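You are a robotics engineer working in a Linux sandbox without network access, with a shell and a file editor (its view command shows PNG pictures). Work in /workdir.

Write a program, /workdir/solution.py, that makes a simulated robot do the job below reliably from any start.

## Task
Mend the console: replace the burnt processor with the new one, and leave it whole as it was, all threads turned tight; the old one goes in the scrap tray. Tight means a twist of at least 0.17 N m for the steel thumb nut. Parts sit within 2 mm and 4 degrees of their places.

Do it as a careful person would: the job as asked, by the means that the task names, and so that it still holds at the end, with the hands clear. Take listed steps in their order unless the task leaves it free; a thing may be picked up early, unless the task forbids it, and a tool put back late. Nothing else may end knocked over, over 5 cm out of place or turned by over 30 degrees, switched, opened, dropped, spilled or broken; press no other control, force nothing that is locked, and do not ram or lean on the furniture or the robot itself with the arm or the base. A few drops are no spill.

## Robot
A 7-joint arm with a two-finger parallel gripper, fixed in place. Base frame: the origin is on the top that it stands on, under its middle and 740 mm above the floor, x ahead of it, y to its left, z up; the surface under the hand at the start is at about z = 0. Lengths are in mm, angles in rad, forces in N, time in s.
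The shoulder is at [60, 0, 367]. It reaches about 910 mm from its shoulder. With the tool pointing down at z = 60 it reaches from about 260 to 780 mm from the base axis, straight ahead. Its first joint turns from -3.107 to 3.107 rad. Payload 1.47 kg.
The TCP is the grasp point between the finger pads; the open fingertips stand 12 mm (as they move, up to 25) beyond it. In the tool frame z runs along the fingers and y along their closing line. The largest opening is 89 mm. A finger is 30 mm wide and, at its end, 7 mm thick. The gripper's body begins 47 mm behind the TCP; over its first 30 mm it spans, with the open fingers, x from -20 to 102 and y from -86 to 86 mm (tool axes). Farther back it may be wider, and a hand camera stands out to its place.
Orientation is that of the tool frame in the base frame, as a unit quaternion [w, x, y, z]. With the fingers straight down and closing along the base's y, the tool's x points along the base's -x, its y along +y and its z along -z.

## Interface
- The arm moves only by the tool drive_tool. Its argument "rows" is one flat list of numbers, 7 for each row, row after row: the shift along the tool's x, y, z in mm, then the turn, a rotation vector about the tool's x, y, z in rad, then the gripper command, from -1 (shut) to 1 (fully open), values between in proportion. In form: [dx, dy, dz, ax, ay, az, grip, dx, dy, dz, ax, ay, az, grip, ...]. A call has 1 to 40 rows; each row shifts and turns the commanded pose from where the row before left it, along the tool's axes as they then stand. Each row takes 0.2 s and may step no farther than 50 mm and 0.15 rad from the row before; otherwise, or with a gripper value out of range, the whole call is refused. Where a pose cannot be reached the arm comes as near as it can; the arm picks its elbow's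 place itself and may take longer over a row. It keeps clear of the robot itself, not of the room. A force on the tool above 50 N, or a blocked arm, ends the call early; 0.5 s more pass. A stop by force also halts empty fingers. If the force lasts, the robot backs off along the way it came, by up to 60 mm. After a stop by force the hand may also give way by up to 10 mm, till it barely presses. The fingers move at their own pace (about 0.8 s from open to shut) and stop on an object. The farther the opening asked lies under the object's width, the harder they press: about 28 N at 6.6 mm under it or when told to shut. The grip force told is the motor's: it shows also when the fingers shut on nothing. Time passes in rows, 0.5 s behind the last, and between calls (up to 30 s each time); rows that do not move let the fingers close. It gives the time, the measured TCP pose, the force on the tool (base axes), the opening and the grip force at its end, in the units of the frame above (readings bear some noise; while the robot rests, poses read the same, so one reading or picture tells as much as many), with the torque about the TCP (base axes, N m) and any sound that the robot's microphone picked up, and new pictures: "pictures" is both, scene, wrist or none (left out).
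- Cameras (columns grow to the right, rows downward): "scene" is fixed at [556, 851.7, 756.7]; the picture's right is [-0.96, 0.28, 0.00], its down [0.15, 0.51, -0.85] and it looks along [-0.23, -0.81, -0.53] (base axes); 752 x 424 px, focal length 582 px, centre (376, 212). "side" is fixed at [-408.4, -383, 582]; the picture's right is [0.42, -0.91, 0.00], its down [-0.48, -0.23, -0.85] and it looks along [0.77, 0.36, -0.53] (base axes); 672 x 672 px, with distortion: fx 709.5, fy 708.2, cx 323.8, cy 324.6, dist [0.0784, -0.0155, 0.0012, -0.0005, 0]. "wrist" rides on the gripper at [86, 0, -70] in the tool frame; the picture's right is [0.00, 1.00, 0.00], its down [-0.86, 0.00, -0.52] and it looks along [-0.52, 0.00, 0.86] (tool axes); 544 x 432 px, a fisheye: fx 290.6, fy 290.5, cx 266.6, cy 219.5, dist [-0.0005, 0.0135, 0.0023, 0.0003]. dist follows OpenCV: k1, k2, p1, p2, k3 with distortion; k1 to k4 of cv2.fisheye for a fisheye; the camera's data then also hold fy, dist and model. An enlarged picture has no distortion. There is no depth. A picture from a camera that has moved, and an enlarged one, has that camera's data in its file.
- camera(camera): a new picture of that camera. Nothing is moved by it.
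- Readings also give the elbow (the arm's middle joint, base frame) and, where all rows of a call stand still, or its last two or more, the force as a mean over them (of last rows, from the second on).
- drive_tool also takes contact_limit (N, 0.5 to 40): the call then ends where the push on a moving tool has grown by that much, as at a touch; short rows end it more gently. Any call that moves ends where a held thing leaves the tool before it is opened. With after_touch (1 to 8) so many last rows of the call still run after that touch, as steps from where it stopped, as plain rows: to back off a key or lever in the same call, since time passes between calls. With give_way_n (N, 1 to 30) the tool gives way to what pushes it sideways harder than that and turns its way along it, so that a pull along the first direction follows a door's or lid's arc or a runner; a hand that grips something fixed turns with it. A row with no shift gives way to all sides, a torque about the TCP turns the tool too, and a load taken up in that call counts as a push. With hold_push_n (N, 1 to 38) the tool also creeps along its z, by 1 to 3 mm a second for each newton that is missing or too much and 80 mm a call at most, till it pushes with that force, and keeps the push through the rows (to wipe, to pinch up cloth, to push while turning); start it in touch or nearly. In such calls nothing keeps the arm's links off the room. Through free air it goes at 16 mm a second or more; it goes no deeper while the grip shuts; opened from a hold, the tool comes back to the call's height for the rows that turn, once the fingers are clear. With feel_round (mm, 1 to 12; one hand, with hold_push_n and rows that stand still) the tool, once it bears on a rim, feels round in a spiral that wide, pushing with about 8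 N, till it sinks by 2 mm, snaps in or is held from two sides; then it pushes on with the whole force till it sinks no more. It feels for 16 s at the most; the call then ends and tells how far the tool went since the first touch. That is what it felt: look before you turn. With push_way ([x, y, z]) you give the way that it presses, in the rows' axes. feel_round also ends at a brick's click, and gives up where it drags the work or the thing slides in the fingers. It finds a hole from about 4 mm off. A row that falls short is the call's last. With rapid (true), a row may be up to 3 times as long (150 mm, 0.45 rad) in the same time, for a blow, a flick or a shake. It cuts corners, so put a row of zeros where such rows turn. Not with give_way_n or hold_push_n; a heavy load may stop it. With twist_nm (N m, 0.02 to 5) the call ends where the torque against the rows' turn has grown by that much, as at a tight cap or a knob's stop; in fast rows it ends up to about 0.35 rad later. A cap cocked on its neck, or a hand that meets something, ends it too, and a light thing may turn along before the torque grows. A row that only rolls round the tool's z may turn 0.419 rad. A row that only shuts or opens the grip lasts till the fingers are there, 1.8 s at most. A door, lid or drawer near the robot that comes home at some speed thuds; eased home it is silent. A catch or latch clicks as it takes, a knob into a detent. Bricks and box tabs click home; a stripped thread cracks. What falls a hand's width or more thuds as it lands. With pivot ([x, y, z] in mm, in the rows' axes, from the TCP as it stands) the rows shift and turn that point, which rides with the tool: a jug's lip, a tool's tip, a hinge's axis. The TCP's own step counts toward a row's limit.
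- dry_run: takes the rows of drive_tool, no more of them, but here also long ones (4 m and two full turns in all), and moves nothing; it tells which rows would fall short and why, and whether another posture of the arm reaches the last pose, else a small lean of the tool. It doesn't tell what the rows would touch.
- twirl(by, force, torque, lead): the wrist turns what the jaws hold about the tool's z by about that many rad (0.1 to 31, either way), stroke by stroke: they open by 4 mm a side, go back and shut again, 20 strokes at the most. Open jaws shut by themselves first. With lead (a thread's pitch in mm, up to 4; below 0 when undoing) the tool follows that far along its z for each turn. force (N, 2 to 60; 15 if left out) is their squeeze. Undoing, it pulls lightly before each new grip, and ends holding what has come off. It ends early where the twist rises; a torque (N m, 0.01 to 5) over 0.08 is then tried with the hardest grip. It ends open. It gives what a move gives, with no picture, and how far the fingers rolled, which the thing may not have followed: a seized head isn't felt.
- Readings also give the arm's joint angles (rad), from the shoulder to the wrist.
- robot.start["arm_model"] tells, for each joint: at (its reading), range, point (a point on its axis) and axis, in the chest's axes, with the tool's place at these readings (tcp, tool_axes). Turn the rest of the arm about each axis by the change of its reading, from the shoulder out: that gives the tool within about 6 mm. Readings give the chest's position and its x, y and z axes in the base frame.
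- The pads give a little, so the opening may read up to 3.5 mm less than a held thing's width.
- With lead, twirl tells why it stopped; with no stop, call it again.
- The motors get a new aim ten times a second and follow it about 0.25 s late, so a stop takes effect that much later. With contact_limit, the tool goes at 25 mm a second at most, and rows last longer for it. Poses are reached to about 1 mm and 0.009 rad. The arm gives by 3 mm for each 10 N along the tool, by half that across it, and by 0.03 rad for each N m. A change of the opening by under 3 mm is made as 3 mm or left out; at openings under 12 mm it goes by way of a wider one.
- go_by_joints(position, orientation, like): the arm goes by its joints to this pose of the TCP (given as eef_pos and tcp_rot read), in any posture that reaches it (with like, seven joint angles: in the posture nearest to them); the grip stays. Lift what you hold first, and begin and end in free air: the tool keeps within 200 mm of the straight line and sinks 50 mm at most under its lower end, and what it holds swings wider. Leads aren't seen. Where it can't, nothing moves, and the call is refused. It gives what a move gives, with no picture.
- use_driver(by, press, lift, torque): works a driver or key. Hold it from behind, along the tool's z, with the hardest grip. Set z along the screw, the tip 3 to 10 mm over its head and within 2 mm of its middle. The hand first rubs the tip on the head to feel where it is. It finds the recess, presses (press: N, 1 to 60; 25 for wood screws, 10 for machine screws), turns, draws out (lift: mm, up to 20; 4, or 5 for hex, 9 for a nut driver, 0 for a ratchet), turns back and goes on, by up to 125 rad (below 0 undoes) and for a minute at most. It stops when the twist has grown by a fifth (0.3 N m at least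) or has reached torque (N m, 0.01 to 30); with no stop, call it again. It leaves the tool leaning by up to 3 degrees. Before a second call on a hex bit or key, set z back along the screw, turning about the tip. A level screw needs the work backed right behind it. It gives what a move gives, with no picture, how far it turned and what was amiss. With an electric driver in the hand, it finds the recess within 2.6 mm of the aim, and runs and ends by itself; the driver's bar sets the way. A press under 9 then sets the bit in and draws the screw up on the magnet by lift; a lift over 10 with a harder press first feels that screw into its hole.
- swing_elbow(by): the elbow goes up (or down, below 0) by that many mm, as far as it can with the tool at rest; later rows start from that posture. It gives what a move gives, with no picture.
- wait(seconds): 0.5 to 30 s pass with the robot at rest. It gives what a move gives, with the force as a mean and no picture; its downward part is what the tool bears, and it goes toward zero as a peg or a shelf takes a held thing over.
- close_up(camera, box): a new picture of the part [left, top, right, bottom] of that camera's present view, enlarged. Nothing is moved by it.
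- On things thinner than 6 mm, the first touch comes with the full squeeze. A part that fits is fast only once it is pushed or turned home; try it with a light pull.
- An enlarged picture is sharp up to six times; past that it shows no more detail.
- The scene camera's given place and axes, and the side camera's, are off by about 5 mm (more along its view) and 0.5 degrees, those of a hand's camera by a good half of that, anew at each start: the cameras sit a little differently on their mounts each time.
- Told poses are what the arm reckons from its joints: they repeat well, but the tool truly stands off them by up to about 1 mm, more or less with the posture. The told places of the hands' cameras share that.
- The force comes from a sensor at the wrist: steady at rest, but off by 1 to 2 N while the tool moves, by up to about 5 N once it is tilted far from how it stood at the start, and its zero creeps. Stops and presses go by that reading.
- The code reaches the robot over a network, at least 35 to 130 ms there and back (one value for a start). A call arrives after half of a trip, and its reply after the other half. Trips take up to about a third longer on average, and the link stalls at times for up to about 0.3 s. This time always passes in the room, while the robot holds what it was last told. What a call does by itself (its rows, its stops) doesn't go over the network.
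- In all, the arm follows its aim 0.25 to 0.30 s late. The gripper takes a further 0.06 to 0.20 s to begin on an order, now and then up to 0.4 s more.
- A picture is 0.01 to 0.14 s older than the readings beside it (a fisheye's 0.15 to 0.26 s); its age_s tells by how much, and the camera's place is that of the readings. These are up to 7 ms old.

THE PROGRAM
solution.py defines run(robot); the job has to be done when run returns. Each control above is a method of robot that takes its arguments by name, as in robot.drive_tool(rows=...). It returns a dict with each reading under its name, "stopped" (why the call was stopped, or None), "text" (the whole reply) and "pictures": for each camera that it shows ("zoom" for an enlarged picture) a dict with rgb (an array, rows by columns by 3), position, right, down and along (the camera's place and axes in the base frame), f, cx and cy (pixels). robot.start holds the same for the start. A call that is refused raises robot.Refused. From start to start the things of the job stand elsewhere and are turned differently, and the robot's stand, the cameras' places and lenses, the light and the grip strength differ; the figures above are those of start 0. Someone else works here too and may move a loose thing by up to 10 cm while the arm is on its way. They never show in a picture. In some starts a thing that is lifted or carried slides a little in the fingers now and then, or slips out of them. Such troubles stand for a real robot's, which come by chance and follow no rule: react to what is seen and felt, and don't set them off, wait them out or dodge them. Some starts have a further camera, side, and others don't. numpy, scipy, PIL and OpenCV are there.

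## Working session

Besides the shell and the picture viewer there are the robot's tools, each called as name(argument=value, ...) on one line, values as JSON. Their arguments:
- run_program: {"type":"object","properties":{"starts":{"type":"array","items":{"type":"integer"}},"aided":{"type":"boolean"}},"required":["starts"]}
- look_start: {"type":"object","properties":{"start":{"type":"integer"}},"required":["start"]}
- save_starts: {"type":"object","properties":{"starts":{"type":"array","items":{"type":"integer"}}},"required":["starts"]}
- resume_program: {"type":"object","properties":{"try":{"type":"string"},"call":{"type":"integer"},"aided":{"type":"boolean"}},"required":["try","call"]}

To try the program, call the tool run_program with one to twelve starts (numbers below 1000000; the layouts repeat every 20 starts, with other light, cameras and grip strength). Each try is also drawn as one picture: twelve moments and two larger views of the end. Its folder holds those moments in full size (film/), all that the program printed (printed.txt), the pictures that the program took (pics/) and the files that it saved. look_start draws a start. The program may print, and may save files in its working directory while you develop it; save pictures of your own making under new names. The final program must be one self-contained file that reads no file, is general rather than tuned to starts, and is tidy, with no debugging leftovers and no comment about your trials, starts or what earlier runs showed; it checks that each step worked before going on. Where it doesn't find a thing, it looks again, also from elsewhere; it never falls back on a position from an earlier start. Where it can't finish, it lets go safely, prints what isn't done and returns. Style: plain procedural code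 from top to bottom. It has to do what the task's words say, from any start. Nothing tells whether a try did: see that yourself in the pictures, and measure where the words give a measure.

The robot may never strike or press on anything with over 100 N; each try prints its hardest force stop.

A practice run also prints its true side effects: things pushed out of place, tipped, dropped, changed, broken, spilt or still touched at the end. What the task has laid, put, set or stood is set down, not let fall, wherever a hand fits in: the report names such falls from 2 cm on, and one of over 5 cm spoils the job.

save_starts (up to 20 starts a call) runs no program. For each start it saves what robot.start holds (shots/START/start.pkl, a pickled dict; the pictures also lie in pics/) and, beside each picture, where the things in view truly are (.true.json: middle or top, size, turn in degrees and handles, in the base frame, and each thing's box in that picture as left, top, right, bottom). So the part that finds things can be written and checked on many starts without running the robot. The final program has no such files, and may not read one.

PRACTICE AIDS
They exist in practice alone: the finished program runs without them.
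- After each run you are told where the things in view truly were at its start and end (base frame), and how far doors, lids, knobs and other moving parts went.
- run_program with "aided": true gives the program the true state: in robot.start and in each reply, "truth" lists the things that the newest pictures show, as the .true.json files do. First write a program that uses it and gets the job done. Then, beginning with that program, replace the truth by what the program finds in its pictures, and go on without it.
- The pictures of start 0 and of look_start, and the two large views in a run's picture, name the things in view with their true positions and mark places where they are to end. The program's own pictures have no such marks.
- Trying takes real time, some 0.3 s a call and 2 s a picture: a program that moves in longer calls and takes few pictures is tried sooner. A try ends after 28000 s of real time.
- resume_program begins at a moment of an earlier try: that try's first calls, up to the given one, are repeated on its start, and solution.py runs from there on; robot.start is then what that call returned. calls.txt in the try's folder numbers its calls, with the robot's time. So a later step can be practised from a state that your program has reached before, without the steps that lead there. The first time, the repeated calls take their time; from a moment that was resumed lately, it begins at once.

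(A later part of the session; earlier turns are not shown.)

```bash
cd /workdir && cat src/e_arm.py src/f_look.py
```

```text
# ---------------------------------------------------------------- moving the arm

def hand_pose(xyz, heading, lean=0.0):
    """The fingers down, the camera's side toward the heading; lean swings the fingertips that way."""
    return pose(xyz, heading) @ motion(turn=[np.pi, 0, 0]) @ motion(turn=[0, lean, 0])


def heading_of(tool):
    return np.arctan2(tool[0, 1], -tool[1, 1])


def lean_of(tool):
    return np.arctan2(tool[2, 0], -tool[2, 2])


def polar(point):
    """Radius and bearing about the arm's first joint."""
    x, y = point[0] - SHOULDER[0], point[1] - SHOULDER[1]
    return np.hypot(x, y), np.arctan2(y, x)


def from_polar(radius, bearing, z):
    return np.array([SHOULDER[0] + radius * np.cos(bearing), SHOULDER[1] + radius * np.sin(bearing), z])


def roll_of(tool):
    """The last joint's angle at this pose, with the elbow up."""
    return wrap(polar(tool[:3, 3])[1] - heading_of(tool))


def in_reach(tool):
    """Whether the wrist joint, which is 247 mm behind the TCP and 76 mm off the tool's axis, is in the arm's span."""
    way, along = apply(tool, [0, 0, -247]) - SHOULDER, tool[:3, 2]
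    return np.hypot(way @ along, np.linalg.norm(np.cross(way, along)) - 76) < 644


def note(reply):
    w, x, y, z = reply["tcp_rot"]
    STATE["tool"] = motion(reply["eef_pos"] + STATE["bias"], Rotation.from_quat([x, y, z, w]).as_rotvec())
    STATE["width"], STATE["joints"], STATE["load"] = reply["grip_width"], reply["joint angles"], -reply["ft_force"][2]
    return reply


def grip_command():
    return float(np.clip(2 * STATE["opening"] / FULL_OPENING - 1, -1, 1))


def drive(robot, targets, step=45.0, **options):
    """Moves the tool in straight lines through the poses; tells whether it got there."""
    rows, passed = [], [STATE["aim"]]
    for target in targets:
        shift = target[:3, 3] - passed[-1][:3, 3]
        turn = Rotation.from_matrix(passed[-1][:3, :3].T @ target[:3, :3]).as_rotvec()
        count = int(max(np.linalg.norm(shift) / step, np.linalg.norm(turn) / 0.14)) + 1
        for _ in range(count):
            row = np.r_[passed[-1][:3, :3].T @ shift, turn] / count
            rows.append([*map(float, row), grip_command()])
            passed.append(passed[-1] @ motion(row[:3], row[3:]))
    for first in range(0, len(rows), 40):
        reply = note(robot.drive_tool(rows=sum(rows[first:first + 40], []), **options))
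        if reply["stopped"] or any(key.startswith("out of reach") for key in reply):
            STATE["aim"] = STATE["tool"]
            return False
    in_step = np.linalg.norm(passed[-1][:3, 3] - STATE["tool"][:3, 3]) < 3.5
    STATE["aim"] = passed[-1] if in_step else STATE["tool"]
    return True


def set_fingers(robot, opening):
    STATE["opening"] = opening
    if note(robot.drive_tool(rows=[0, 0, 0, 0, 0, 0, grip_command()]))["stopped"]:
        STATE["aim"] = STATE["tool"]


def roll(robot, by, step=0.41, **options):
    """Turns the hand about its own axis; gives the reason why it stopped short, if it did."""
    count = int(abs(by) / step) + 1
    rows = [0, 0, 0, 0, 0, float(by) / count, grip_command()] * count
    stopped = note(robot.drive_tool(rows=rows, **options))["stopped"] or ""
    STATE["aim"] = STATE["tool"] if stopped else STATE["aim"] @ motion(turn=[0, 0, by])
    return stopped


def rise(robot, height):
    if STATE["aim"][2, 3] < height - 1:
        drive(robot, [raised(STATE["aim"], height - STATE["aim"][2, 3])], 30)


def poses_along(points, target, height):
    """Poses at the height over the points, on which the hand rolls and leans evenly from its pose to the target's."""
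    start = STATE["aim"]
    wrist = STATE["joints"][6] + wrap(roll_of(start) - STATE["joints"][6])
    turns = np.linspace([wrist, lean_of(start)], [roll_of(target), lean_of(target)], len(points))
    return [hand_pose([*point[:2], height], polar(point)[1] - turn, lean) for point, (turn, lean) in zip(points, turns)]


def travel(robot, target, height):
    """Goes up to the height, round the base to above the target, and down to it; tells whether it got there."""
    a, b = polar(STATE["aim"][:3, 3]), polar(target[:3, 3])
    length = np.hypot(b[0] - a[0], max(a[0], b[0]) * (b[1] - a[1]))
    turn = abs(b[1] - a[1]) + abs(roll_of(target) - STATE["joints"][6])
    points = [from_polar(*place, 0) for place in np.linspace(a, b, int(max(length / 43, turn / 0.135)) + 2)]
    return drive(robot, [*poses_along(points, target, max(height, target[2, 3], STATE["aim"][2, 3])), target])


def line_up(robot, target):
    """Brings the measured pose onto a target close by; the arm heeds small corrections only as part of a move."""
    drive(robot, [target], 15)
    for _ in range(4):
        note(robot.wait(seconds=0.5))
        turn = Rotation.from_matrix(target[:3, :3] @ STATE["tool"][:3, :3].T).as_rotvec()
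        if distance(target, STATE["tool"]) < 0.35 and abs(turn[2]) < 0.005:
            break
        aim = motion(turn=0.8 * turn) @ STATE["aim"]
        aim[:3, 3] = STATE["aim"][:3, 3] + 0.8 * (target[:3, 3] - STATE["tool"][:3, 3])
        drive(robot, [raised(aim, 3), aim])


def lower(robot, by, limit, step=4.0):
    """Goes straight down, or up, till a touch; tells whether it went the whole way."""
    return drive(robot, [raised(STATE["aim"], -by)], step, contact_limit=limit)


def untwist_arm(robot, allowed):
    """Brings the arm into its plain posture, high over the bench, if upper arm or forearm has rolled too far."""
    bearing = float(polar(STATE["aim"][:3, 3])[1])
    plain = [bearing, -0.3, 0.0, 2.2, 0.0, 1.2, 0.0]
    for radius in (360, 460):
        if max(abs(STATE["joints"][2]), abs(STATE["joints"][4])) < allowed:
            return
        high = hand_pose(from_polar(radius, bearing, CLEAR_HEIGHT), bearing)
        travel(robot, high, CLEAR_HEIGHT)
        x, y, z, w = map(float, Rotation.from_matrix(high[:3, :3]).as_quat())
        with suppress(robot.Refused):
            note(robot.go_by_joints(position=high[:3, 3].tolist(), orientation=[w, x, y, z], like=plain))
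            STATE["aim"] = high
# ---------------------------------------------------------------- finding things

def place_of(name):
    """Where a thing is thought to be: in the hand, on its seat or on its own."""
    if name == STATE["held"]:
        return STATE["tool"] @ STATE["in_hand"]
    if name in STATE["seated"]:
        return STATE["places"]["console"] @ THINGS[name]["seat"]
    return STATE["places"][name]


def others(name):
    """The known things but this one, as pairs of shape and pose."""
    return [(THINGS[other], place_of(other)) for other in STATE["places"] if other != name]


def covers_for(name):
    return [(shape["boxes"], T) for shape, T in others(name)]


def hand_view(picture):
    return dict(make_view(picture, True), tool=STATE["tool"], hand=[(hand_boxes(STATE["width"]), STATE["tool"])])


def look_wide(robot):
    note(robot.wait(seconds=0.5))
    return hand_view(robot.camera(camera="wrist")["pictures"]["wrist"])


def look_at(robot, shape, T, margin=12.0):
    """An enlarged picture of the hand camera round the shape at T."""
    note(robot.wait(seconds=0.5))
    lens = dict(STATE["lens"], told=STATE["tool"] @ STATE["mount"])
    points = apply(T, shape["edges"][::3, :3])
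    pixels = project(lens, np.vstack([points + margin * step for step in np.vstack([np.eye(3)[:2], -np.eye(3)[:2]])]))
    low, high = (np.clip(corner, (70, 8), (470, 408)) for corner in (pixels.min(0), pixels.max(0)))
    half = np.clip((high - low).max() / 2, 45, 175)
    middle = np.clip((low + high) / 2, half, np.array(lens["rgb"].shape[1::-1]) - half)
    box = [int(x) for x in (*(middle - half), *(middle + half))]
    return hand_view(robot.close_up(camera="wrist", box=box)["pictures"]["zoom"])


def coloured_right(view, shape, T):
    """Whether a small, round or square thing, whose edges alone could deceive, shows its colour at T."""
    if shape["period"] >= np.pi and shape["radius"] > 20:
        return True
    colour, spots = shape["colours"][0]
    points = apply(T, spots)
    pixels = project(view, points)
    pixels = pixels[inside(view, pixels) & ~behind(view, points, view["hand"])].astype(int)
    return len(pixels) > 0 and has_colour(view["rgb"], colour)[pixels[:, 1], pixels[:, 0]].mean() > 0.3


def turns_of(shape):
    """The yaws at which the shape is sought."""
    return np.arange(0, shape["period"], max(3.5 / shape["radius"], 0.05)) if shape["period"] else np.zeros(1)


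def best_fit(view, shape, guesses, spread, covers, least=0.6):
    """The pose near one of the guesses that the picture confirms best, or None."""
    fits = [fit_pose(view, shape, T, spread, covers) for T in guesses]
    fits = [(T, share) for T, share in fits if share > least and coloured_right(view, shape, T)]
    return max(fits, key=lambda fit: fit[1])[0] if fits else None


def at_rest(view, shape, T, covers):
    """The pose made exact by the level that the thing lies on, where the picture bears that out."""
    ray = T[:3, 3] - camera_pose(view)[:3, 3]
    drop = min((level - T[2, 3] for level in shape["levels"]), key=abs)
    if abs(drop) > 0.03 * abs(ray[2]):
        return T
    guess = pose(T[:3, 3] + ray * drop / ray[2], yaw_of(T))
    flat, share = fit_pose(view, shape, guess, (2, 2, 0.05, 0.001, 0.001, 0.03), covers, (2, 1.5, 0.8))
    return flat if share > agreement(view, shape, T, covers) - 0.15 else T


def find_in(view, name, guess, reach, spread=LYING):
    """The pose of a thing that the picture shows within reach of the guess, or None."""
    shape, covers = THINGS[name], covers_for(name)
    T = None if shape["keyed"] else best_fit(view, shape, [guess], spread, covers, 0.8)
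    if T is None:
        yaws = np.linspace(-0.4, 0.4, 41) if name == "console" else wrap(turns_of(shape), shape["period"] or 1)
        guesses = [guess, *scan(view, shape, guess, reach, yaws, 3)]
        if shape["keyed"]:
            guesses = [T @ pose([0, 0, 0], k * np.pi / 2) for T in guesses for k in range(4)]
        else:
            guesses += [guess @ pose([x, y, 0]) for x, y in ring(0, 0, 6, 0, count=8)[:, :2]]
        T = best_fit(view, shape, guesses, spread, covers, shape["proof"])
    return T if T is None or name == "console" else at_rest(view, shape, T, covers)


def is_twin(name, T):
    """Whether what is seen at T is only the other nut."""
    return name in NUTS and any(np.linalg.norm((place_of(other) - T)[:3, 3]) < 15 for other in set(NUTS) - {name})


def find_fallen(robot, name, point):
    """Looks near the point for a part that lies tilted or on top of something; gives its pose or None."""
    shape, covers = THINGS[name], covers_for(name)
    if "seat" not in shape:
        return None
    view = look_at(robot, shape, pose([*point[:2], 20]), 70)
    tilts = [(0, 0, 0), *ring(0, 0, 0.22, 0, count=6)[:, :3], *ring(0, 0, 0.48, 0, count=12)[:, :3]]
    guesses = [T for level in (10, 35, 60) for tilt in tilts
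               for T in scan(view, shape, motion([*point[:2], level], tilt), 90, turns_of(shape), 1)]
    fits = [fit_pose(view, shape, T, TILTED, covers, (6, 4, 2.5, 1.5)) for T in guesses]
    fits = [(T, share) for T, share in fits if not is_twin(name, T)]
    turns = np.arange(4) * np.pi / 2 if shape["keyed"] else [0]
    likeliest = [T @ pose([0, 0, 0], turn) for T, _ in sorted(fits, key=lambda fit: -fit[1])[:5] for turn in turns]
    return best_fit(view, shape, likeliest, TILTED, covers, shape["proof"])


def side_up(view, name, guess, reach):
    """The shape that a nut within reach of the guess shows: upright, upturned or on its rim."""
    def share(shape, sought):
        guesses = [guess, *scan(view, sought, guess, reach, turns_of(sought), 2)]
        return max(fit_pose(view, shape, T, LYING, covers_for(name))[1] for T in guesses)

    upright = share(UPRIGHT_NUT, UPRIGHT_NUT)
    for shape, sought in ((UPTURNED_NUT, UPRIGHT_NUT), (NUT_ON_RIM, NUT_ON_RIM)):
        if share(shape, sought) > max(upright, shape["proof"]):
            return shape
    return UPRIGHT_NUT


def sight(robot, name, guess, reach, spread=LYING):
    """Looks from where the hand is for a thing within reach of the guess; gives its pose or None."""
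    view = look_at(robot, THINGS[name], guess, reach)
    if name in NUTS:
        THINGS[name].update(side_up(view, name, guess, reach))
    return find_in(view, name, guess, reach, spread)


def levelled(T):
    return pose(T[:3, 3], yaw_of(T))


def viewpoint(point, heading, height):
    """A pose in reach from which the hand camera sees the point."""
    radius, bearing = polar(point)
    lean = np.clip((radius - 680) / 250, 0, 0.7)
    if lean > 0 or abs(wrap(bearing - heading)) > 2.2:
        heading = bearing
    return hand_pose(from_polar(np.clip(radius, 200 if height < 200 else 280, 690), bearing, height), heading, lean)


def console_in(view, guess, reach, yaws):
    """The whole console's pose or None. Until the hand camera is calibrated, it may seem too near or too far."""
    guesses = [T for up in range(-18, 19, 6) for T in scan(view, WHOLE_CONSOLE, raised(guess, up), reach, yaws, 3)]
    return best_fit(view, WHOLE_CONSOLE, guesses, (5, 5, 5, 0.015, 0.015, 0.05), ())


def find_console(robot):
    """Takes the fixed cameras' word for where the console is, and looks there from above."""
    views = [make_view(picture, camera == "wrist") for camera, picture in robot.start["pictures"].items()]
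    for attempt in range(4):
        fits = [fit_pose(view, WHOLE_CONSOLE, T, (8, 8, 5, 0.01, 0.01, 0.08), reaches=(8, 5, 3, 2)) for view in views
                for T in scan(view, WHOLE_CONSOLE, pose([*SHOULDER[:2], 0]), 720, np.arange(0, 2 * np.pi, 0.1), 3)]
        for guess, _ in sorted(fits, key=lambda fit: -fit[1])[:2]:
            untwist_arm(robot, 0.3)
            travel(robot, viewpoint(guess[:3, 3], yaw_of(guess), OVERVIEW_HEIGHT + 40), CLEAR_HEIGHT)
            view = look_at(robot, WHOLE_CONSOLE, guess, 100)
            T = console_in(view, pose([*guess[:2, 3], 0]), 180, np.arange(0, 2 * np.pi, 0.05))
            if T is not None:
                return pose([*T[:2, 3], 0], yaw_of(T))
        bearing = polar(STATE["aim"][:3, 3])[1]
        travel(robot, viewpoint(from_polar(350, bearing + 0.5 * (-1) ** attempt, 0), bearing, 420), 420)
        views = [look_wide(robot)] + [make_view(robot.camera(camera=camera)["pictures"][camera], False)
                                      for camera in robot.start["pictures"] if camera != "wrist"]
    raise Stuck("the console was not found")


def track_console(robot):
    """Measures the console anew from where the hand is; tells whether it is where it was thought to be."""
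    before = STATE["places"]["console"]
    T = sight(robot, "console", before, 15, (3, 3, 0.5, 0.002, 0.002, 0.03))
    if T is None:
        T = sight(robot, "console", before, 120, (3, 3, 1, 0.003, 0.003, 0.05))
    if T is None:
        T = search(robot, "console")
    STATE["places"]["console"] = levelled(T)
    return distance(T, before) < 6 and abs(wrap(yaw_of(T) - yaw_of(before))) < 0.1


def fit_mount(views):
    """Fits the hand camera's error and the console's place to the views; tells whether they all agree."""
    console = place_of("console")
    seen = [console_in(view, console, 40, np.linspace(-0.1, 0.1, 11)) for view in views]
    if any(T is None for T in seen):
        return False
    parts = [(name, np.linalg.inv(console) @ place_of(name)) for name in ("console", "fan", *NUTS)]

    def placed(x):
        STATE["mount_error"] = motion(x[:3], x[3:6])
        STATE["places"]["console"] = console @ pose([x[6], x[7], 0], x[8])
        return place_of("console")

    def gaps(x):
        return np.concatenate([edge_gaps(match, shape, placed(x) @ seat) for match, shape, seat in matches])

    x = np.zeros(9)
    for tolerance, reach in ((10, 1.5), (1, 1.5), (0.3, 1), (0.3, 0.8)):
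        matches = [(match_edges(view, THINGS[name], T @ seat, reach, covers_for(name)), THINGS[name], seat)
                   for view, T in zip(views, seen) for name, seat in parts]
        x = robust_fit(gaps, x, (3, 3, 5, 0.008, 0.008, 0.008, 10, 10, 0.03), tolerance)
        seen = [placed(x)] * len(views)
    return all(agreement(view, THINGS["console"], placed(x), covers_for("console")) > 0.6 for view in views)


def fit_bias(views):
    """Fits by how much the told TCP stands sideways off the place that the camera's told poses give it."""
    slopes = np.vstack([np.hstack([view["tool"][:3, :3], np.eye(3)[:, :2]]) for view in views])
    gaps = np.concatenate([view["told"][:3, 3] - view["tool"][:3, 3] for view in views])
    STATE["bias"][:2] = np.linalg.lstsq(slopes, gaps, rcond=None)[0][3:]
    STATE["tool"], STATE["aim"] = (pose(STATE["bias"]) @ STATE[key] for key in ("tool", "aim"))


def calibrate(robot):
    """Finds how the hand camera sits on its mount, from views of the console with the hand turned several ways."""
    for attempt in range(3):
        console, views = place_of("console"), []
        for height, turn in ((230, 0.0), (160, -2.0), (160, 0.9), (160, 0.0)):
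            travel(robot, viewpoint(console[:3, 3], yaw_of(console) + turn + 0.2 * attempt, height), height)
            views.append(look_at(robot, THINGS["console"], console))
        if fit_mount(views):
            fit_bias(views)
            return
        STATE["mount_error"] = np.eye(4)
        STATE["places"]["console"] = find_console(robot)
    raise Stuck("the hand camera could not be calibrated")


def spot_in(robot, view, name, centre):
    """Seeks a thing in a wide picture and checks each likely place in an enlarged one; gives its pose or None."""
    shapes = (UPRIGHT_NUT, NUT_ON_RIM) if name in NUTS else (THINGS[name],)
    for shape, level in product(shapes, (0,) if name in ("console", "tray") else (3, 18)):
        for guess in scan(view, shape, pose([*centre[:2], level], yaw_of(place_of("console"))), 330, turns_of(shape)):
            if not coloured_right(view, shape, guess) or fit_pose(view, shape, guess, LYING)[1] < 0.35:
                continue
            T = sight(robot, name, guess, 12)
            if T is not None and not is_twin(name, T):
                return T
    return None


def lookouts():
    """Points round the console from above which the whole work place is seen."""
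    offsets = [(190, 60, 0), (-120, 60, 0), (40, 190, 0), (-300, 20, 0), (230, -40, 0), (0, 0, 0)]
    return apply(place_of("console"), offsets)


def search(robot, name):
    """Looks for a thing from several places, first where it was last, and there also for one that has fallen."""
    last = [STATE["places"][name][:3, 3]] * 2 if name in STATE["places"] else []
    for k, point in enumerate([*last, *lookouts()]):
        travel(robot, viewpoint(point, yaw_of(place_of("console")) + 1.6 * (k == 1), 230), 230)
        T = spot_in(robot, look_wide(robot), name, point)
        if T is None and k < len(last):
            T = find_fallen(robot, name, point)
        if T is not None:
            return T
    raise Stuck(f"the {name} was not found")


def bench_in(view):
    """Which cells of the bench's map the picture shows bare."""
    half, frame = (MAP_HALF, MAP_HALF), STATE["map_frame"]
    rgb, seen = top_view(view, frame, half, MAP_STEP, 0)
    gx, gy = gradients(np.log(rgb + 10), 0.8)
    smooth = np.hypot(gx, gy).max(2) < 0.03
    grey = (rgb.min(2) > 0.86 * rgb.max(2)) & (rgb.mean(2) > 70) & (rgb.mean(2) < 200)
    eye = camera_pose(view)[:3, 3]
    seen &= np.linalg.norm(grid_points(frame, half, MAP_STEP, 0) - eye, axis=2) < 2 * eye[2]
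    return smooth & grey & (cv2.erode(seen.astype(np.uint8), np.ones((5, 5), np.uint8)) > 0)


def cells_near(points, radius):
    """The cells of the bench's map within the radius of the points' hull."""
    cells = np.round((apply(np.linalg.inv(STATE["map_frame"]), points)[:, :2] + MAP_HALF) / MAP_STEP).astype(np.int32)
    mask = cv2.fillConvexPoly(np.zeros(STATE["bench"].shape, np.uint8), cv2.convexHull(cells), 1)
    return cv2.distanceTransform(1 - mask, cv2.DIST_L2, 3) <= radius / MAP_STEP


def survey(robot):
    """Finds the tray and the new processor, and maps where the bench is bare and where nothing tall can stand."""
    STATE["map_frame"], bare = place_of("console"), False
    for point in lookouts()[:3]:
        travel(robot, viewpoint(point, yaw_of(place_of("console")), OVERVIEW_HEIGHT), OVERVIEW_HEIGHT)
        view = look_wide(robot)
        bare = bare | bench_in(view)
        for name in ("new processor", "tray"):
            T = None if name in STATE["places"] else spot_in(robot, view, name, point)
            if T is not None:
                STATE["places"][name] = levelled(T)
    for name in ("new processor", "tray"):
        if name not in STATE["places"]:
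            STATE["places"][name] = levelled(search(robot, name))
    wide = cv2.morphologyEx(bare.astype(np.uint8), cv2.MORPH_OPEN, np.ones((5, 5), np.uint8))
    _, patches = cv2.connectedComponents(wide)
    rim = np.round((outline(rectangle(0, -14, 135, 98), 0)[:, :2] + MAP_HALF) / MAP_STEP).astype(int)
    STATE["bench"] = np.isin(patches, patches[rim[:, 1], rim[:, 0]]) & (patches > 0)
    known = [cells_near(apply(T, shape["edges"][:, :3]), 45) for shape, T in others(None)]
    STATE["low"] = np.any([STATE["bench"], *known], 0)
```

```bash
cd /workdir && cat src/g_handle.py
```

```text
# ---------------------------------------------------------------- taking and putting

def offset_from_seat(name, T):
    """How far a part at T is off its seat: sideways, upward, and in angle."""
    shape = THINGS[name]
    off = np.linalg.inv(place_of("console") @ shape["seat"]) @ T
    turn = wrap(yaw_of(off), 2 * np.pi if shape["keyed"] else shape["period"]) if shape["period"] else 0.0
    return np.linalg.norm(off[:2, 3]), off[2, 3], max(abs(turn), tilt_of(off))


def sight_on_seat(robot, name):
    """Looks for a part on its seat, or a little over it; gives its pose or None."""
    shape = THINGS[name]
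    seat = place_of("console") @ shape["seat"]
    view = look_at(robot, shape, seat)
    spread = (0.2, 0.2, 3, 0.005, 0.005, 0.005) if name in NUTS else (1, 1, 2, 0.02, 0.02, 0.02)
    T = best_fit(view, shape, [raised(seat, up) for up in (0, 3, 6)], spread, covers_for(name))
    return T if T is not None and offset_from_seat(name, T)[0] < 3 else None


def locate(robot, name):
    """Goes over a thing and measures where it is now, wherever it has got to."""
    for attempt in range(6):
        if STATE["held"] is None:
            untwist_arm(robot, 0.9)
        guess = place_of(name)
        heading = heading_of(grasps(name, guess)[0][0]) if "seat" in THINGS[name] else yaw_of(place_of("console"))
        travel(robot, viewpoint(guess[:3, 3], heading, TRAVEL_HEIGHT), TRAVEL_HEIGHT)
        if name in STATE["seated"]:
            if not track_console(robot):
                continue
            T = sight_on_seat(robot, name)
            if T is not None:
                return T
            STATE["seated"].remove(name)
            STATE["places"][name] = guess
        T = sight(robot, name, guess, 25, LYING if tilt_of(guess) < 0.03 else TILTED)
        if T is None and attempt > 0:
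            T = find_fallen(robot, name, guess[:3, 3])
        if T is None:
            T = spot_in(robot, look_wide(robot), name, guess[:3, 3])
        found = search(robot, name) if T is None else T
        if THINGS[name]["period"] == np.pi:
            found = found @ pose([0, 0, 0], np.pi * round((yaw_of(guess) - yaw_of(found)) / np.pi))
        STATE["places"][name] = found
        if T is not None and distance(T, guess) < 20:
            return found
    raise Stuck(f"the {name} could not be located")


def crowded(tool, opening, name):
    """Whether the hand, coming down to this pose, would meet a known thing other than the named one."""
    camera_and_wrist = [[30, 104, -30, 30, -120, -47], [-50, 50, -50, 50, -200, -120], [-120, 50, -65, 65, -295, -200]]
    boxes = np.vstack([hand_boxes(opening), [[-40, 36, -86, 86, -120, -47]], camera_and_wrist])
    points = np.vstack([apply(T, shape["bulk"]) for shape, T in others(name)])
    local = apply(np.linalg.inv(tool), np.vstack([points - [0, 0, down] for down in (0, 15, 30)]))[:, None]
    return ((local > boxes[:, 0::2] - 1) & (local < boxes[:, 1::2] + 1)).all(2).any()


def seat_pose(name, in_hand):
    """The tool's pose when a part, held in this way, is on its seat."""
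    shape, console = THINGS[name], place_of("console")
    seat = console @ shape["seat"]
    if name in NUTS:
        tool = hand_pose(seat[:3, 3], yaw_of(console))
        return pose(-tool[:3, :3] @ in_hand[:3, 3]) @ tool
    tool = seat @ np.linalg.inv(in_hand)
    if not shape["keyed"] and abs(roll_of(tool)) > 2.2:
        tool = seat @ pose([0, 0, 0], np.pi) @ np.linalg.inv(in_hand)
    return tool


def suits_seat(name, in_hand):
    """Whether a part held in this way can go onto its seat with the hand upright and the fingers clear of the studs."""
    askew = wrap(heading_of(seat_pose(name, in_hand)) - yaw_of(place_of("console")), np.pi)
    return -in_hand[2, 2] > np.cos(0.15) and abs(askew) < 0.3 and abs(in_hand[0, 3]) < 20


def grasps(name, T, blocked=()):
    """The ways to take a part at T as pairs of tool pose and width, the best first; blocked ones were tried in vain."""
    shape, options = THINGS[name], []
    if tilt_of(T) < 0.06:
        T = pose([*T[:2, 3], max(T[2, 3], 0)], yaw_of(T) if shape["period"] else yaw_of(place_of("console")))
    on_pedestal = shape["keyed"] and T[2, 3] > 8 and tilt_of(T) < 0.06
    grips, blocked = (shape["grips"][:1], ()) if name in STATE["seated"] else (shape["grips"], blocked)
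    for (x, hold, width), turn in product(grips, np.arange(0, 2 * np.pi - 0.01, min(shape["period"], np.pi) or np.pi / 6)):
        slope = abs((T @ pose([0, 0, 0], turn))[2, 1])
        for lean in (0, 0.25, 0.4, 0.5, 0.6, 0.7, 0.85):
            over = hold - 3.2 * on_pedestal + 12 * slope + 15 * np.sin(lean) - tip_length(width) * (1 - np.cos(lean))
            tool = T @ hand_pose([x, 0, over], turn, lean)
            if in_reach(tool):
                break
        in_hand = np.linalg.inv(tool) @ T
        wrist = max(abs(roll_of(tool)), abs(roll_of(seat_pose(name, in_hand))) if suits_seat(name, in_hand) else 2.8)
        cost = wrist + 0.1 * abs(wrap(turn)) + 3 * lean + 10 * slope + 5 * (abs(roll_of(tool)) > 2.7) + 3 * (x != 0)
        tries = sum(distance(tool, old) < 5 and abs(tool[:3, 1] @ old[:3, 1]) > 0.8 for old in blocked)
        cost += 7 * tries + 10 * crowded(tool, width + GAP, name) + 20 * (not in_reach(tool))
        options.append((cost, tool, width))
    return [option[1:] for option in sorted(options, key=lambda option: option[0])]


def reach_for(robot, name, short=0.0):
    """Brings the open fingers down round a part, to their full depth or short of it; gives the part's pose.

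    The fingertips move out as they shut, so after a touch they are drawn back by that much.
    """
    blocked = []
    for attempt in range(6):
        gap = GAP if attempt < 3 else GAP / 2
        STATE["opening"] = THINGS[name]["grips"][0][2] + gap
        T = locate(robot, name)
        tool, STATE["grip"] = grasps(name, T, blocked)[0]
        tool, STATE["opening"] = raised(tool, short), STATE["grip"] + gap
        before = motion(25 * T[:3, 2]) @ tool
        travel(robot, raised(before, TRAVEL_HEIGHT - before[2, 3]), TRAVEL_HEIGHT)
        if drive(robot, [before], 5, contact_limit=5):
            line_up(robot, before)
            STATE["idle_load"] = STATE["load"]
            free = drive(robot, [motion(tool[:3, 3] - STATE["tool"][:3, 3]) @ STATE["aim"]], 4, contact_limit=4)
            if STATE["tool"][2, 3] < tool[2, 3] + np.interp(attempt, (0, 3), (1.5, THINGS[name]["slack"])):
                if not free:
                    growth = tip_length(STATE["grip"]) - tip_length(STATE["opening"])
                    drive(robot, [STATE["aim"] @ motion([0, 0, -growth - 0.5])])
                return T
        blocked.append(tool)
        rise(robot, TRAVEL_HEIGHT)
    raise Stuck(f"the fingers could not get round the {name}")


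def holding():
    """Whether the part is still in the fingers; if it is not, it is noted as lying below them."""
    name = STATE["held"]
    if name is not None and abs(STATE["width"] - STATE["grip"]) > 5:
        print(f"The {name} is no longer in the fingers and has to be found again.")
        T = place_of(name)
        STATE["places"][name], STATE["held"] = pose([*T[:2, 3], 0], yaw_of(T)), None
    return STATE["held"] is not None


def measure_held(robot, spread=(0.3, 0.3, 3)):
    """Measures how the part sits in the fingers, in which it may have slid; tells whether it is there.

    One picture tells depth poorly, so a part counts as shifted sideways only where nothing else fits as well.
    """
    if not holding():
        return False
    name = STATE["held"]
    shape, covers = THINGS[name], covers_for(name)
    view = look_at(robot, shape, place_of(name))
    tool, tilt = STATE["tool"], 0.005 if name in NUTS else 0.03
    slid = [raised(tool @ motion([x, 0, 0]) @ STATE["as_gripped"], up) for x in (0, -4, 4) for up in range(-15, 13, 3)]
    best = 0.5
    for guesses, free in (([tool @ STATE["as_gripped"]], spread), (slid[:10], spread), (slid, (2, 2, 3))):
        fits = [fit_pose(view, shape, guess, (*free, tilt, tilt, 0.02), covers) for guess in guesses]
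        T, share = max(fits, key=lambda fit: fit[1])
        if share > best + 0.1:
            STATE["in_hand"], best = np.linalg.inv(tool) @ T, share
        if best > 0.8:
            break
    return holding()


def carry_height():
    """How high the TCP is carried. A processor is held only by its thin edge, so it stays low."""
    name = STATE["held"]
    if name is None or not THINGS[name]["keyed"]:
        return TRAVEL_HEIGHT
    return LOW_CARRY + STATE["tool"][2, 3] - place_of(name)[2, 3]


def lift(robot, name, T):
    """Raises the gripped part, which was at T, unless something holds it down; tells whether it came along."""
    STATE["seated"].discard(name)
    STATE["places"][name], STATE["held"] = T, name
    STATE["in_hand"] = STATE["as_gripped"] = np.linalg.inv(STATE["tool"]) @ T
    measure_held(robot, (0.5, 0.5, 0.35) if name in NUTS else (2, 2, 0.2))
    STATE["as_gripped"] = STATE["in_hand"]
    bottom, top, stalls = STATE["tool"][2, 3], carry_height(), 0
    for height in (bottom + 10, top, top, top, top):
        if not holding() or stalls > (0 if name in NUTS else 2):
            break
        before = STATE["tool"][2, 3]
        stalls += not lower(robot, before - height, 6 + 3 * stalls, 5) and STATE["tool"][2, 3] < before + 1.5
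        if STATE["load"] - STATE["idle_load"] > 3.5:
            lower(robot, STATE["tool"][2, 3] - bottom, 8, 2)
            break
        if holding() and STATE["tool"][2, 3] > top - 2:
            return True
    let_go(robot)
    STATE["places"][name] = T
    if offset_from_seat(name, T)[0] < 3:
        STATE["seated"].add(name)
    return False


def pick(robot, name):
    T = reach_for(robot, name)
    set_fingers(robot, 0)
    return lift(robot, name, T)


def let_go(robot):
    if STATE["held"] is not None:
        STATE["places"][STATE["held"]] = place_of(STATE["held"])
    STATE["held"] = None
    set_fingers(robot, STATE["grip"] + 10)
    lower(robot, STATE["tool"][2, 3] - TRAVEL_HEIGHT, 6, 5)


def low_way(tool):
    """Poses that take the held processor past the side of the studs to above a tool pose, or None."""
    console, name = place_of("console"), STATE["held"]
    studs = apply(console, [(STUD_X, 0, 0), (-STUD_X, 0, 0)])[:, :2]
    corners = apply(console, [(x, y, 0) for x in (-116, 0, 116) for y in (-60, 60)])[:, :2]
    detours = [via for count in range(4) for via in permutations(corners, count)]
    routes = [np.array([STATE["aim"][:2, 3], *via, tool[:2, 3]]) for via in detours]
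    for route in sorted(routes, key=lambda route: np.linalg.norm(np.diff(route, axis=0), axis=1).sum()):
        legs = [np.linspace(a, b, int(np.linalg.norm(b - a) / 18) + 3)[1:] for a, b in zip(route, route[1:])]
        points = np.vstack([route[0], *legs])
        radius = polar(points.T)[0]
        if np.linalg.norm(points[:, None] - studs, axis=2).min() < 52 or radius.min() < min(220, radius[0], radius[-1]):
            continue
        way = poses_along(points, tool, carry_height())
        if all(in_reach(T) and not crowded(T, STATE["grip"] + 2, name) for T in way[1:]):
            return way
    return None


def carry_over(robot, tool):
    """Carries the held part to above a tool pose; tells whether it got there with the part."""
    way = low_way(tool) if carry_height() < TRAVEL_HEIGHT else None
    if way is None:
        return travel(robot, raised(tool, TRAVEL_HEIGHT - tool[2, 3]), TRAVEL_HEIGHT) & holding()
    return drive(robot, way) & holding()


def set_down(robot, T):
    """Lowers the held part to T until it bears, and lets it go if that is at the right height; tells whether it did."""
    name = STATE["held"]
    if carry_over(robot, T @ np.linalg.inv(STATE["in_hand"])) and measure_held(robot):
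        above = raised(T @ np.linalg.inv(STATE["in_hand"]), 12)
        touched = not (drive(robot, [above], 5, contact_limit=4) and lower(robot, 18, 3, 2))
        if touched and measure_held(robot) and abs(place_of(name)[2, 3] - T[2, 3]) < 6:
            let_go(robot)
            return True
    holding()
    rise(robot, carry_height())
    return False


def shrunk(cells, half):
    """The cells round which a rectangle of these half sizes fits among the given cells."""
    room = np.ones([2 * int(size / MAP_STEP) + 1 for size in half[::-1]], np.uint8)
    return cv2.erode(cells.astype(np.uint8), room, borderValue=0) > 0


def bare_spots(name, margin, across=False):
    """The points of the bench's map with room for a part and the hand, along the console or across; nearest first."""
    free, order = STATE["bench"].copy(), -1 if across else 1
    for other, T in others(STATE["held"]):
        free &= ~cells_near(apply(T, other["bulk"]), 6)
    free = shrunk(free, np.add(THINGS[name]["half"], margin)[::order])
    free &= shrunk(STATE["low"], np.add((50, 85), margin)[::order])
    spots = grid_points(np.eye(4), (MAP_HALF, MAP_HALF), MAP_STEP, 0)[::2, ::2][free[::2, ::2]]
    radius = polar(apply(STATE["map_frame"], spots).T)[0]
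    spots = spots[(radius > 250 + 300 * lean_of(STATE["aim"])) & (radius < 670)]
    return spots[np.argsort(np.linalg.norm(apply(STATE["map_frame"], spots) - STATE["aim"][:3, 3], axis=1))]


def leaves_room(name, spot, large_spots):
    """Whether the large parts that are still to come off find places with this part at the spot."""
    waiting, half = len(STATE["seated"] & {"fan", "heat sink"}), np.array(THINGS["fan"]["half"])
    rest = large_spots[(np.abs(large_spots - spot)[:, :2] > half + THINGS[name]["half"] + 10).any(1), :2]
    return waiting == 0 or len(rest) > 0 and (waiting == 1 or (np.ptp(rest, axis=0) > 2 * half + 10).any())


def free_place(name):
    """The nearest place on the bench for the held part, a roomy one if there is one; or None."""
    turns = np.arange(0, 2 * np.pi - 0.01, THINGS[name]["period"] or np.pi / 12)
    for thrifty, margin, across in product((True, False), (14, 7, 0), (False, True)):
        large_spots = bare_spots("fan", margin)
        for spot in bare_spots(name, margin, across):
            if thrifty and not leaves_room(name, spot, large_spots):
                continue
            frame = STATE["map_frame"] @ pose(spot, across * np.pi / 2)
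            places = [frame @ pose([0, 0, 0], turn) for turn in turns]
            tools = [T @ np.linalg.inv(STATE["in_hand"]) for T in places]
            for T, tool in sorted(zip(places, tools), key=lambda pair: abs(wrap(heading_of(pair[1]) - yaw_of(frame)))):
                if name == "new processor" and abs(roll_of(hand_pose(T[:3, 3], yaw_of(T)))) > 2.2:
                    continue
                if abs(roll_of(tool)) < 2.4 and not crowded(tool, STATE["grip"] + 2 * GAP, name):
                    return T
    return None


def park(robot, name):
    """Sets the held part down on a bare place of the bench, unless it slips out on the way."""
    for _ in range(8):
        T = free_place(name)
        if T is None:
            break
        if set_down(robot, T) or not holding():
            return
        STATE["bench"] &= ~cells_near(T[None, :3, 3], 20)
    raise Stuck(f"there was no free place for the {name}")


def tipping_place(name):
    """A place on the bench, turned to the hand's heading, where the hand has room to lean far over; or None."""
    spots = [spot for spot in apply(STATE["map_frame"], bare_spots(name, 4)[::3]) if polar(spot)[0] < 570]
    for turn, spot in product((0, 0.35, -0.35, 0.7, -0.7, 1.1, -1.1, 1.5, -1.5), spots):
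        T = pose(spot, polar(spot)[1] + turn)
        swept = apply(T, [(x, side * y, 0) for x, y in ((-300, 65), (-50, 86), (115, 30)) for side in (1, -1)])
        tools = [T @ hand_pose([0, 0, 28], 0, lean) for lean in TIPPING_LEANS]
        if polar(apply(T, [-250, 0, 0]))[0] > 230 and STATE["low"][cells_near(swept, 0)].all():
            if all(in_reach(tool) and not crowded(tool, NUT_WIDTH + GAP, name) for tool in tools):
                return T
    return None


def tip_nut(robot, place):
    """Turns over the nut that lies upside down at the place: onto its rim, and on onto its hub.

    For each quarter turn the hand leans far over, grips with a corner of its pads and swings to the other side.
    In between, the open fingers stay round the nut, which would roll away.
    """
    def hand(lean, height):
        return place @ hand_pose([0, 0, height], 0, lean) @ motion([13, 0, -21.5])

    taking, leaving = TIPPING_LEANS
    travel(robot, hand(taking, 120), TRAVEL_HEIGHT)
    if drive(robot, [hand(taking, 35)], 5, contact_limit=5):
        line_up(robot, hand(taking, 35))
        for height, leans in ((4.3, [taking]), (NUT_WIDTH / 2, np.linspace(leaving, taking, 8))):
            drive(robot, [hand(lean, height + 3) for lean in leans], 4, contact_limit=6)
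            lower(robot, 3, 3, 1)
            set_fingers(robot, 0)
            gripped = abs(STATE["width"] - NUT_WIDTH) < 4
            if gripped and drive(robot, [raised(STATE["aim"], 20), hand(leaving, 32)], 10):
                lower(robot, 26, 3, 2)
            set_fingers(robot, NUT_WIDTH + 7)
            if not gripped:
                break
    rise(robot, TRAVEL_HEIGHT)


def turn_over(robot, name):
    """Sets down a nut that is held upside down or on its rim where there is room, and turns it the right way up.

    One on its rim needs only to be let go leaning toward its hub.
    """
    T = tipping_place(name)
    if T is None:
        raise Stuck(f"there was no room to turn the {name} over")
    STATE["bench"] &= ~cells_near(T[None, :3, 3], 20)
    leaning = motion(turn=[0, TOPPLING_LEAN * (THINGS[name]["lies"] == "on its rim"), 0])
    if set_down(robot, T @ pose([0, 0, 0], yaw_of(place_of(name)) - heading_of(STATE["tool"])) @ leaning):
        STATE["places"][name] = T
        lying = locate(robot, name)
        if THINGS[name]["lies"] == "upturned" and distance(lying, T) < 20:
            tip_nut(robot, pose([*lying[:2, 3], 0], yaw_of(T)))
    elif holding():
        park(robot, name)


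def put_in_tray(robot, name):
    """Sets the held part down in the middle of the tray, unless it slips out on the way."""
    for attempt in range(4):
        tray = place_of("tray")
        turns = [pose([*tray[:2, 3], 4], yaw_of(tray) + k * np.pi / 2) for k in range(4)]
        tools = [T @ np.linalg.inv(STATE["in_hand"]) for T in turns]
        costs = [abs(roll_of(tool) + 0.5) + 10 * crowded(tool, 54, name) for tool in tools]
        if not holding() or set_down(robot, turns[np.argsort(costs)[attempt // 2]]) or not holding():
            return
        locate(robot, "tray")
    raise Stuck(f"the {name} could not be set down in the tray")


def sink_onto_seat(robot, name, leeway):
    """Lowers the held part from just over its studs or socket, more firmly where it rubs; tells whether it is down."""
    for limit in (4, 7, 10):
        touched = not lower(robot, max(offset_from_seat(name, place_of(name))[1], 0) + 3, limit, 2)
        if not measure_held(robot):
            return False
        aside, over, _ = offset_from_seat(name, place_of(name))
        if aside > 4 or touched and over < (6.5 if name in NUTS else leeway):
            return aside <= 4
    return False


def put_on_seat(robot, name):
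    """Fits the held part onto its studs or into its socket and lets it go there, or else parks it again."""
    shape = THINGS[name]
    nudges = [(0, 0, 0), (0, 0, 0), *ring(0, 0, 0.9, 0, count=5)[:, :3]]
    for nudge, leeway in zip(nudges, np.linspace(1.0, 1.8, len(nudges))):
        if carry_over(robot, seat_pose(name, STATE["in_hand"])) and track_console(robot) and measure_held(robot):
            if not suits_seat(name, STATE["in_hand"]):
                break
            near = drive(robot, [raised(seat_pose(name, STATE["in_hand"]), shape["entry"] + 6)], 5, contact_limit=4)
            if near and track_console(robot) and measure_held(robot):
                line_up(robot, pose(nudge) @ raised(seat_pose(name, STATE["in_hand"]), shape["entry"] + 3))
                if holding() and sink_onto_seat(robot, name, leeway):
                    if shape["keyed"]:
                        lower(robot, 6, 12, 1)
                    let_go(robot)
                    return
        if not holding():
            let_go(robot)
            return
        if STATE["tool"][2, 3] < carry_height() - 2:
            lower(robot, STATE["tool"][2, 3] - carry_height(), 6, 5)
    park(robot, name)
```

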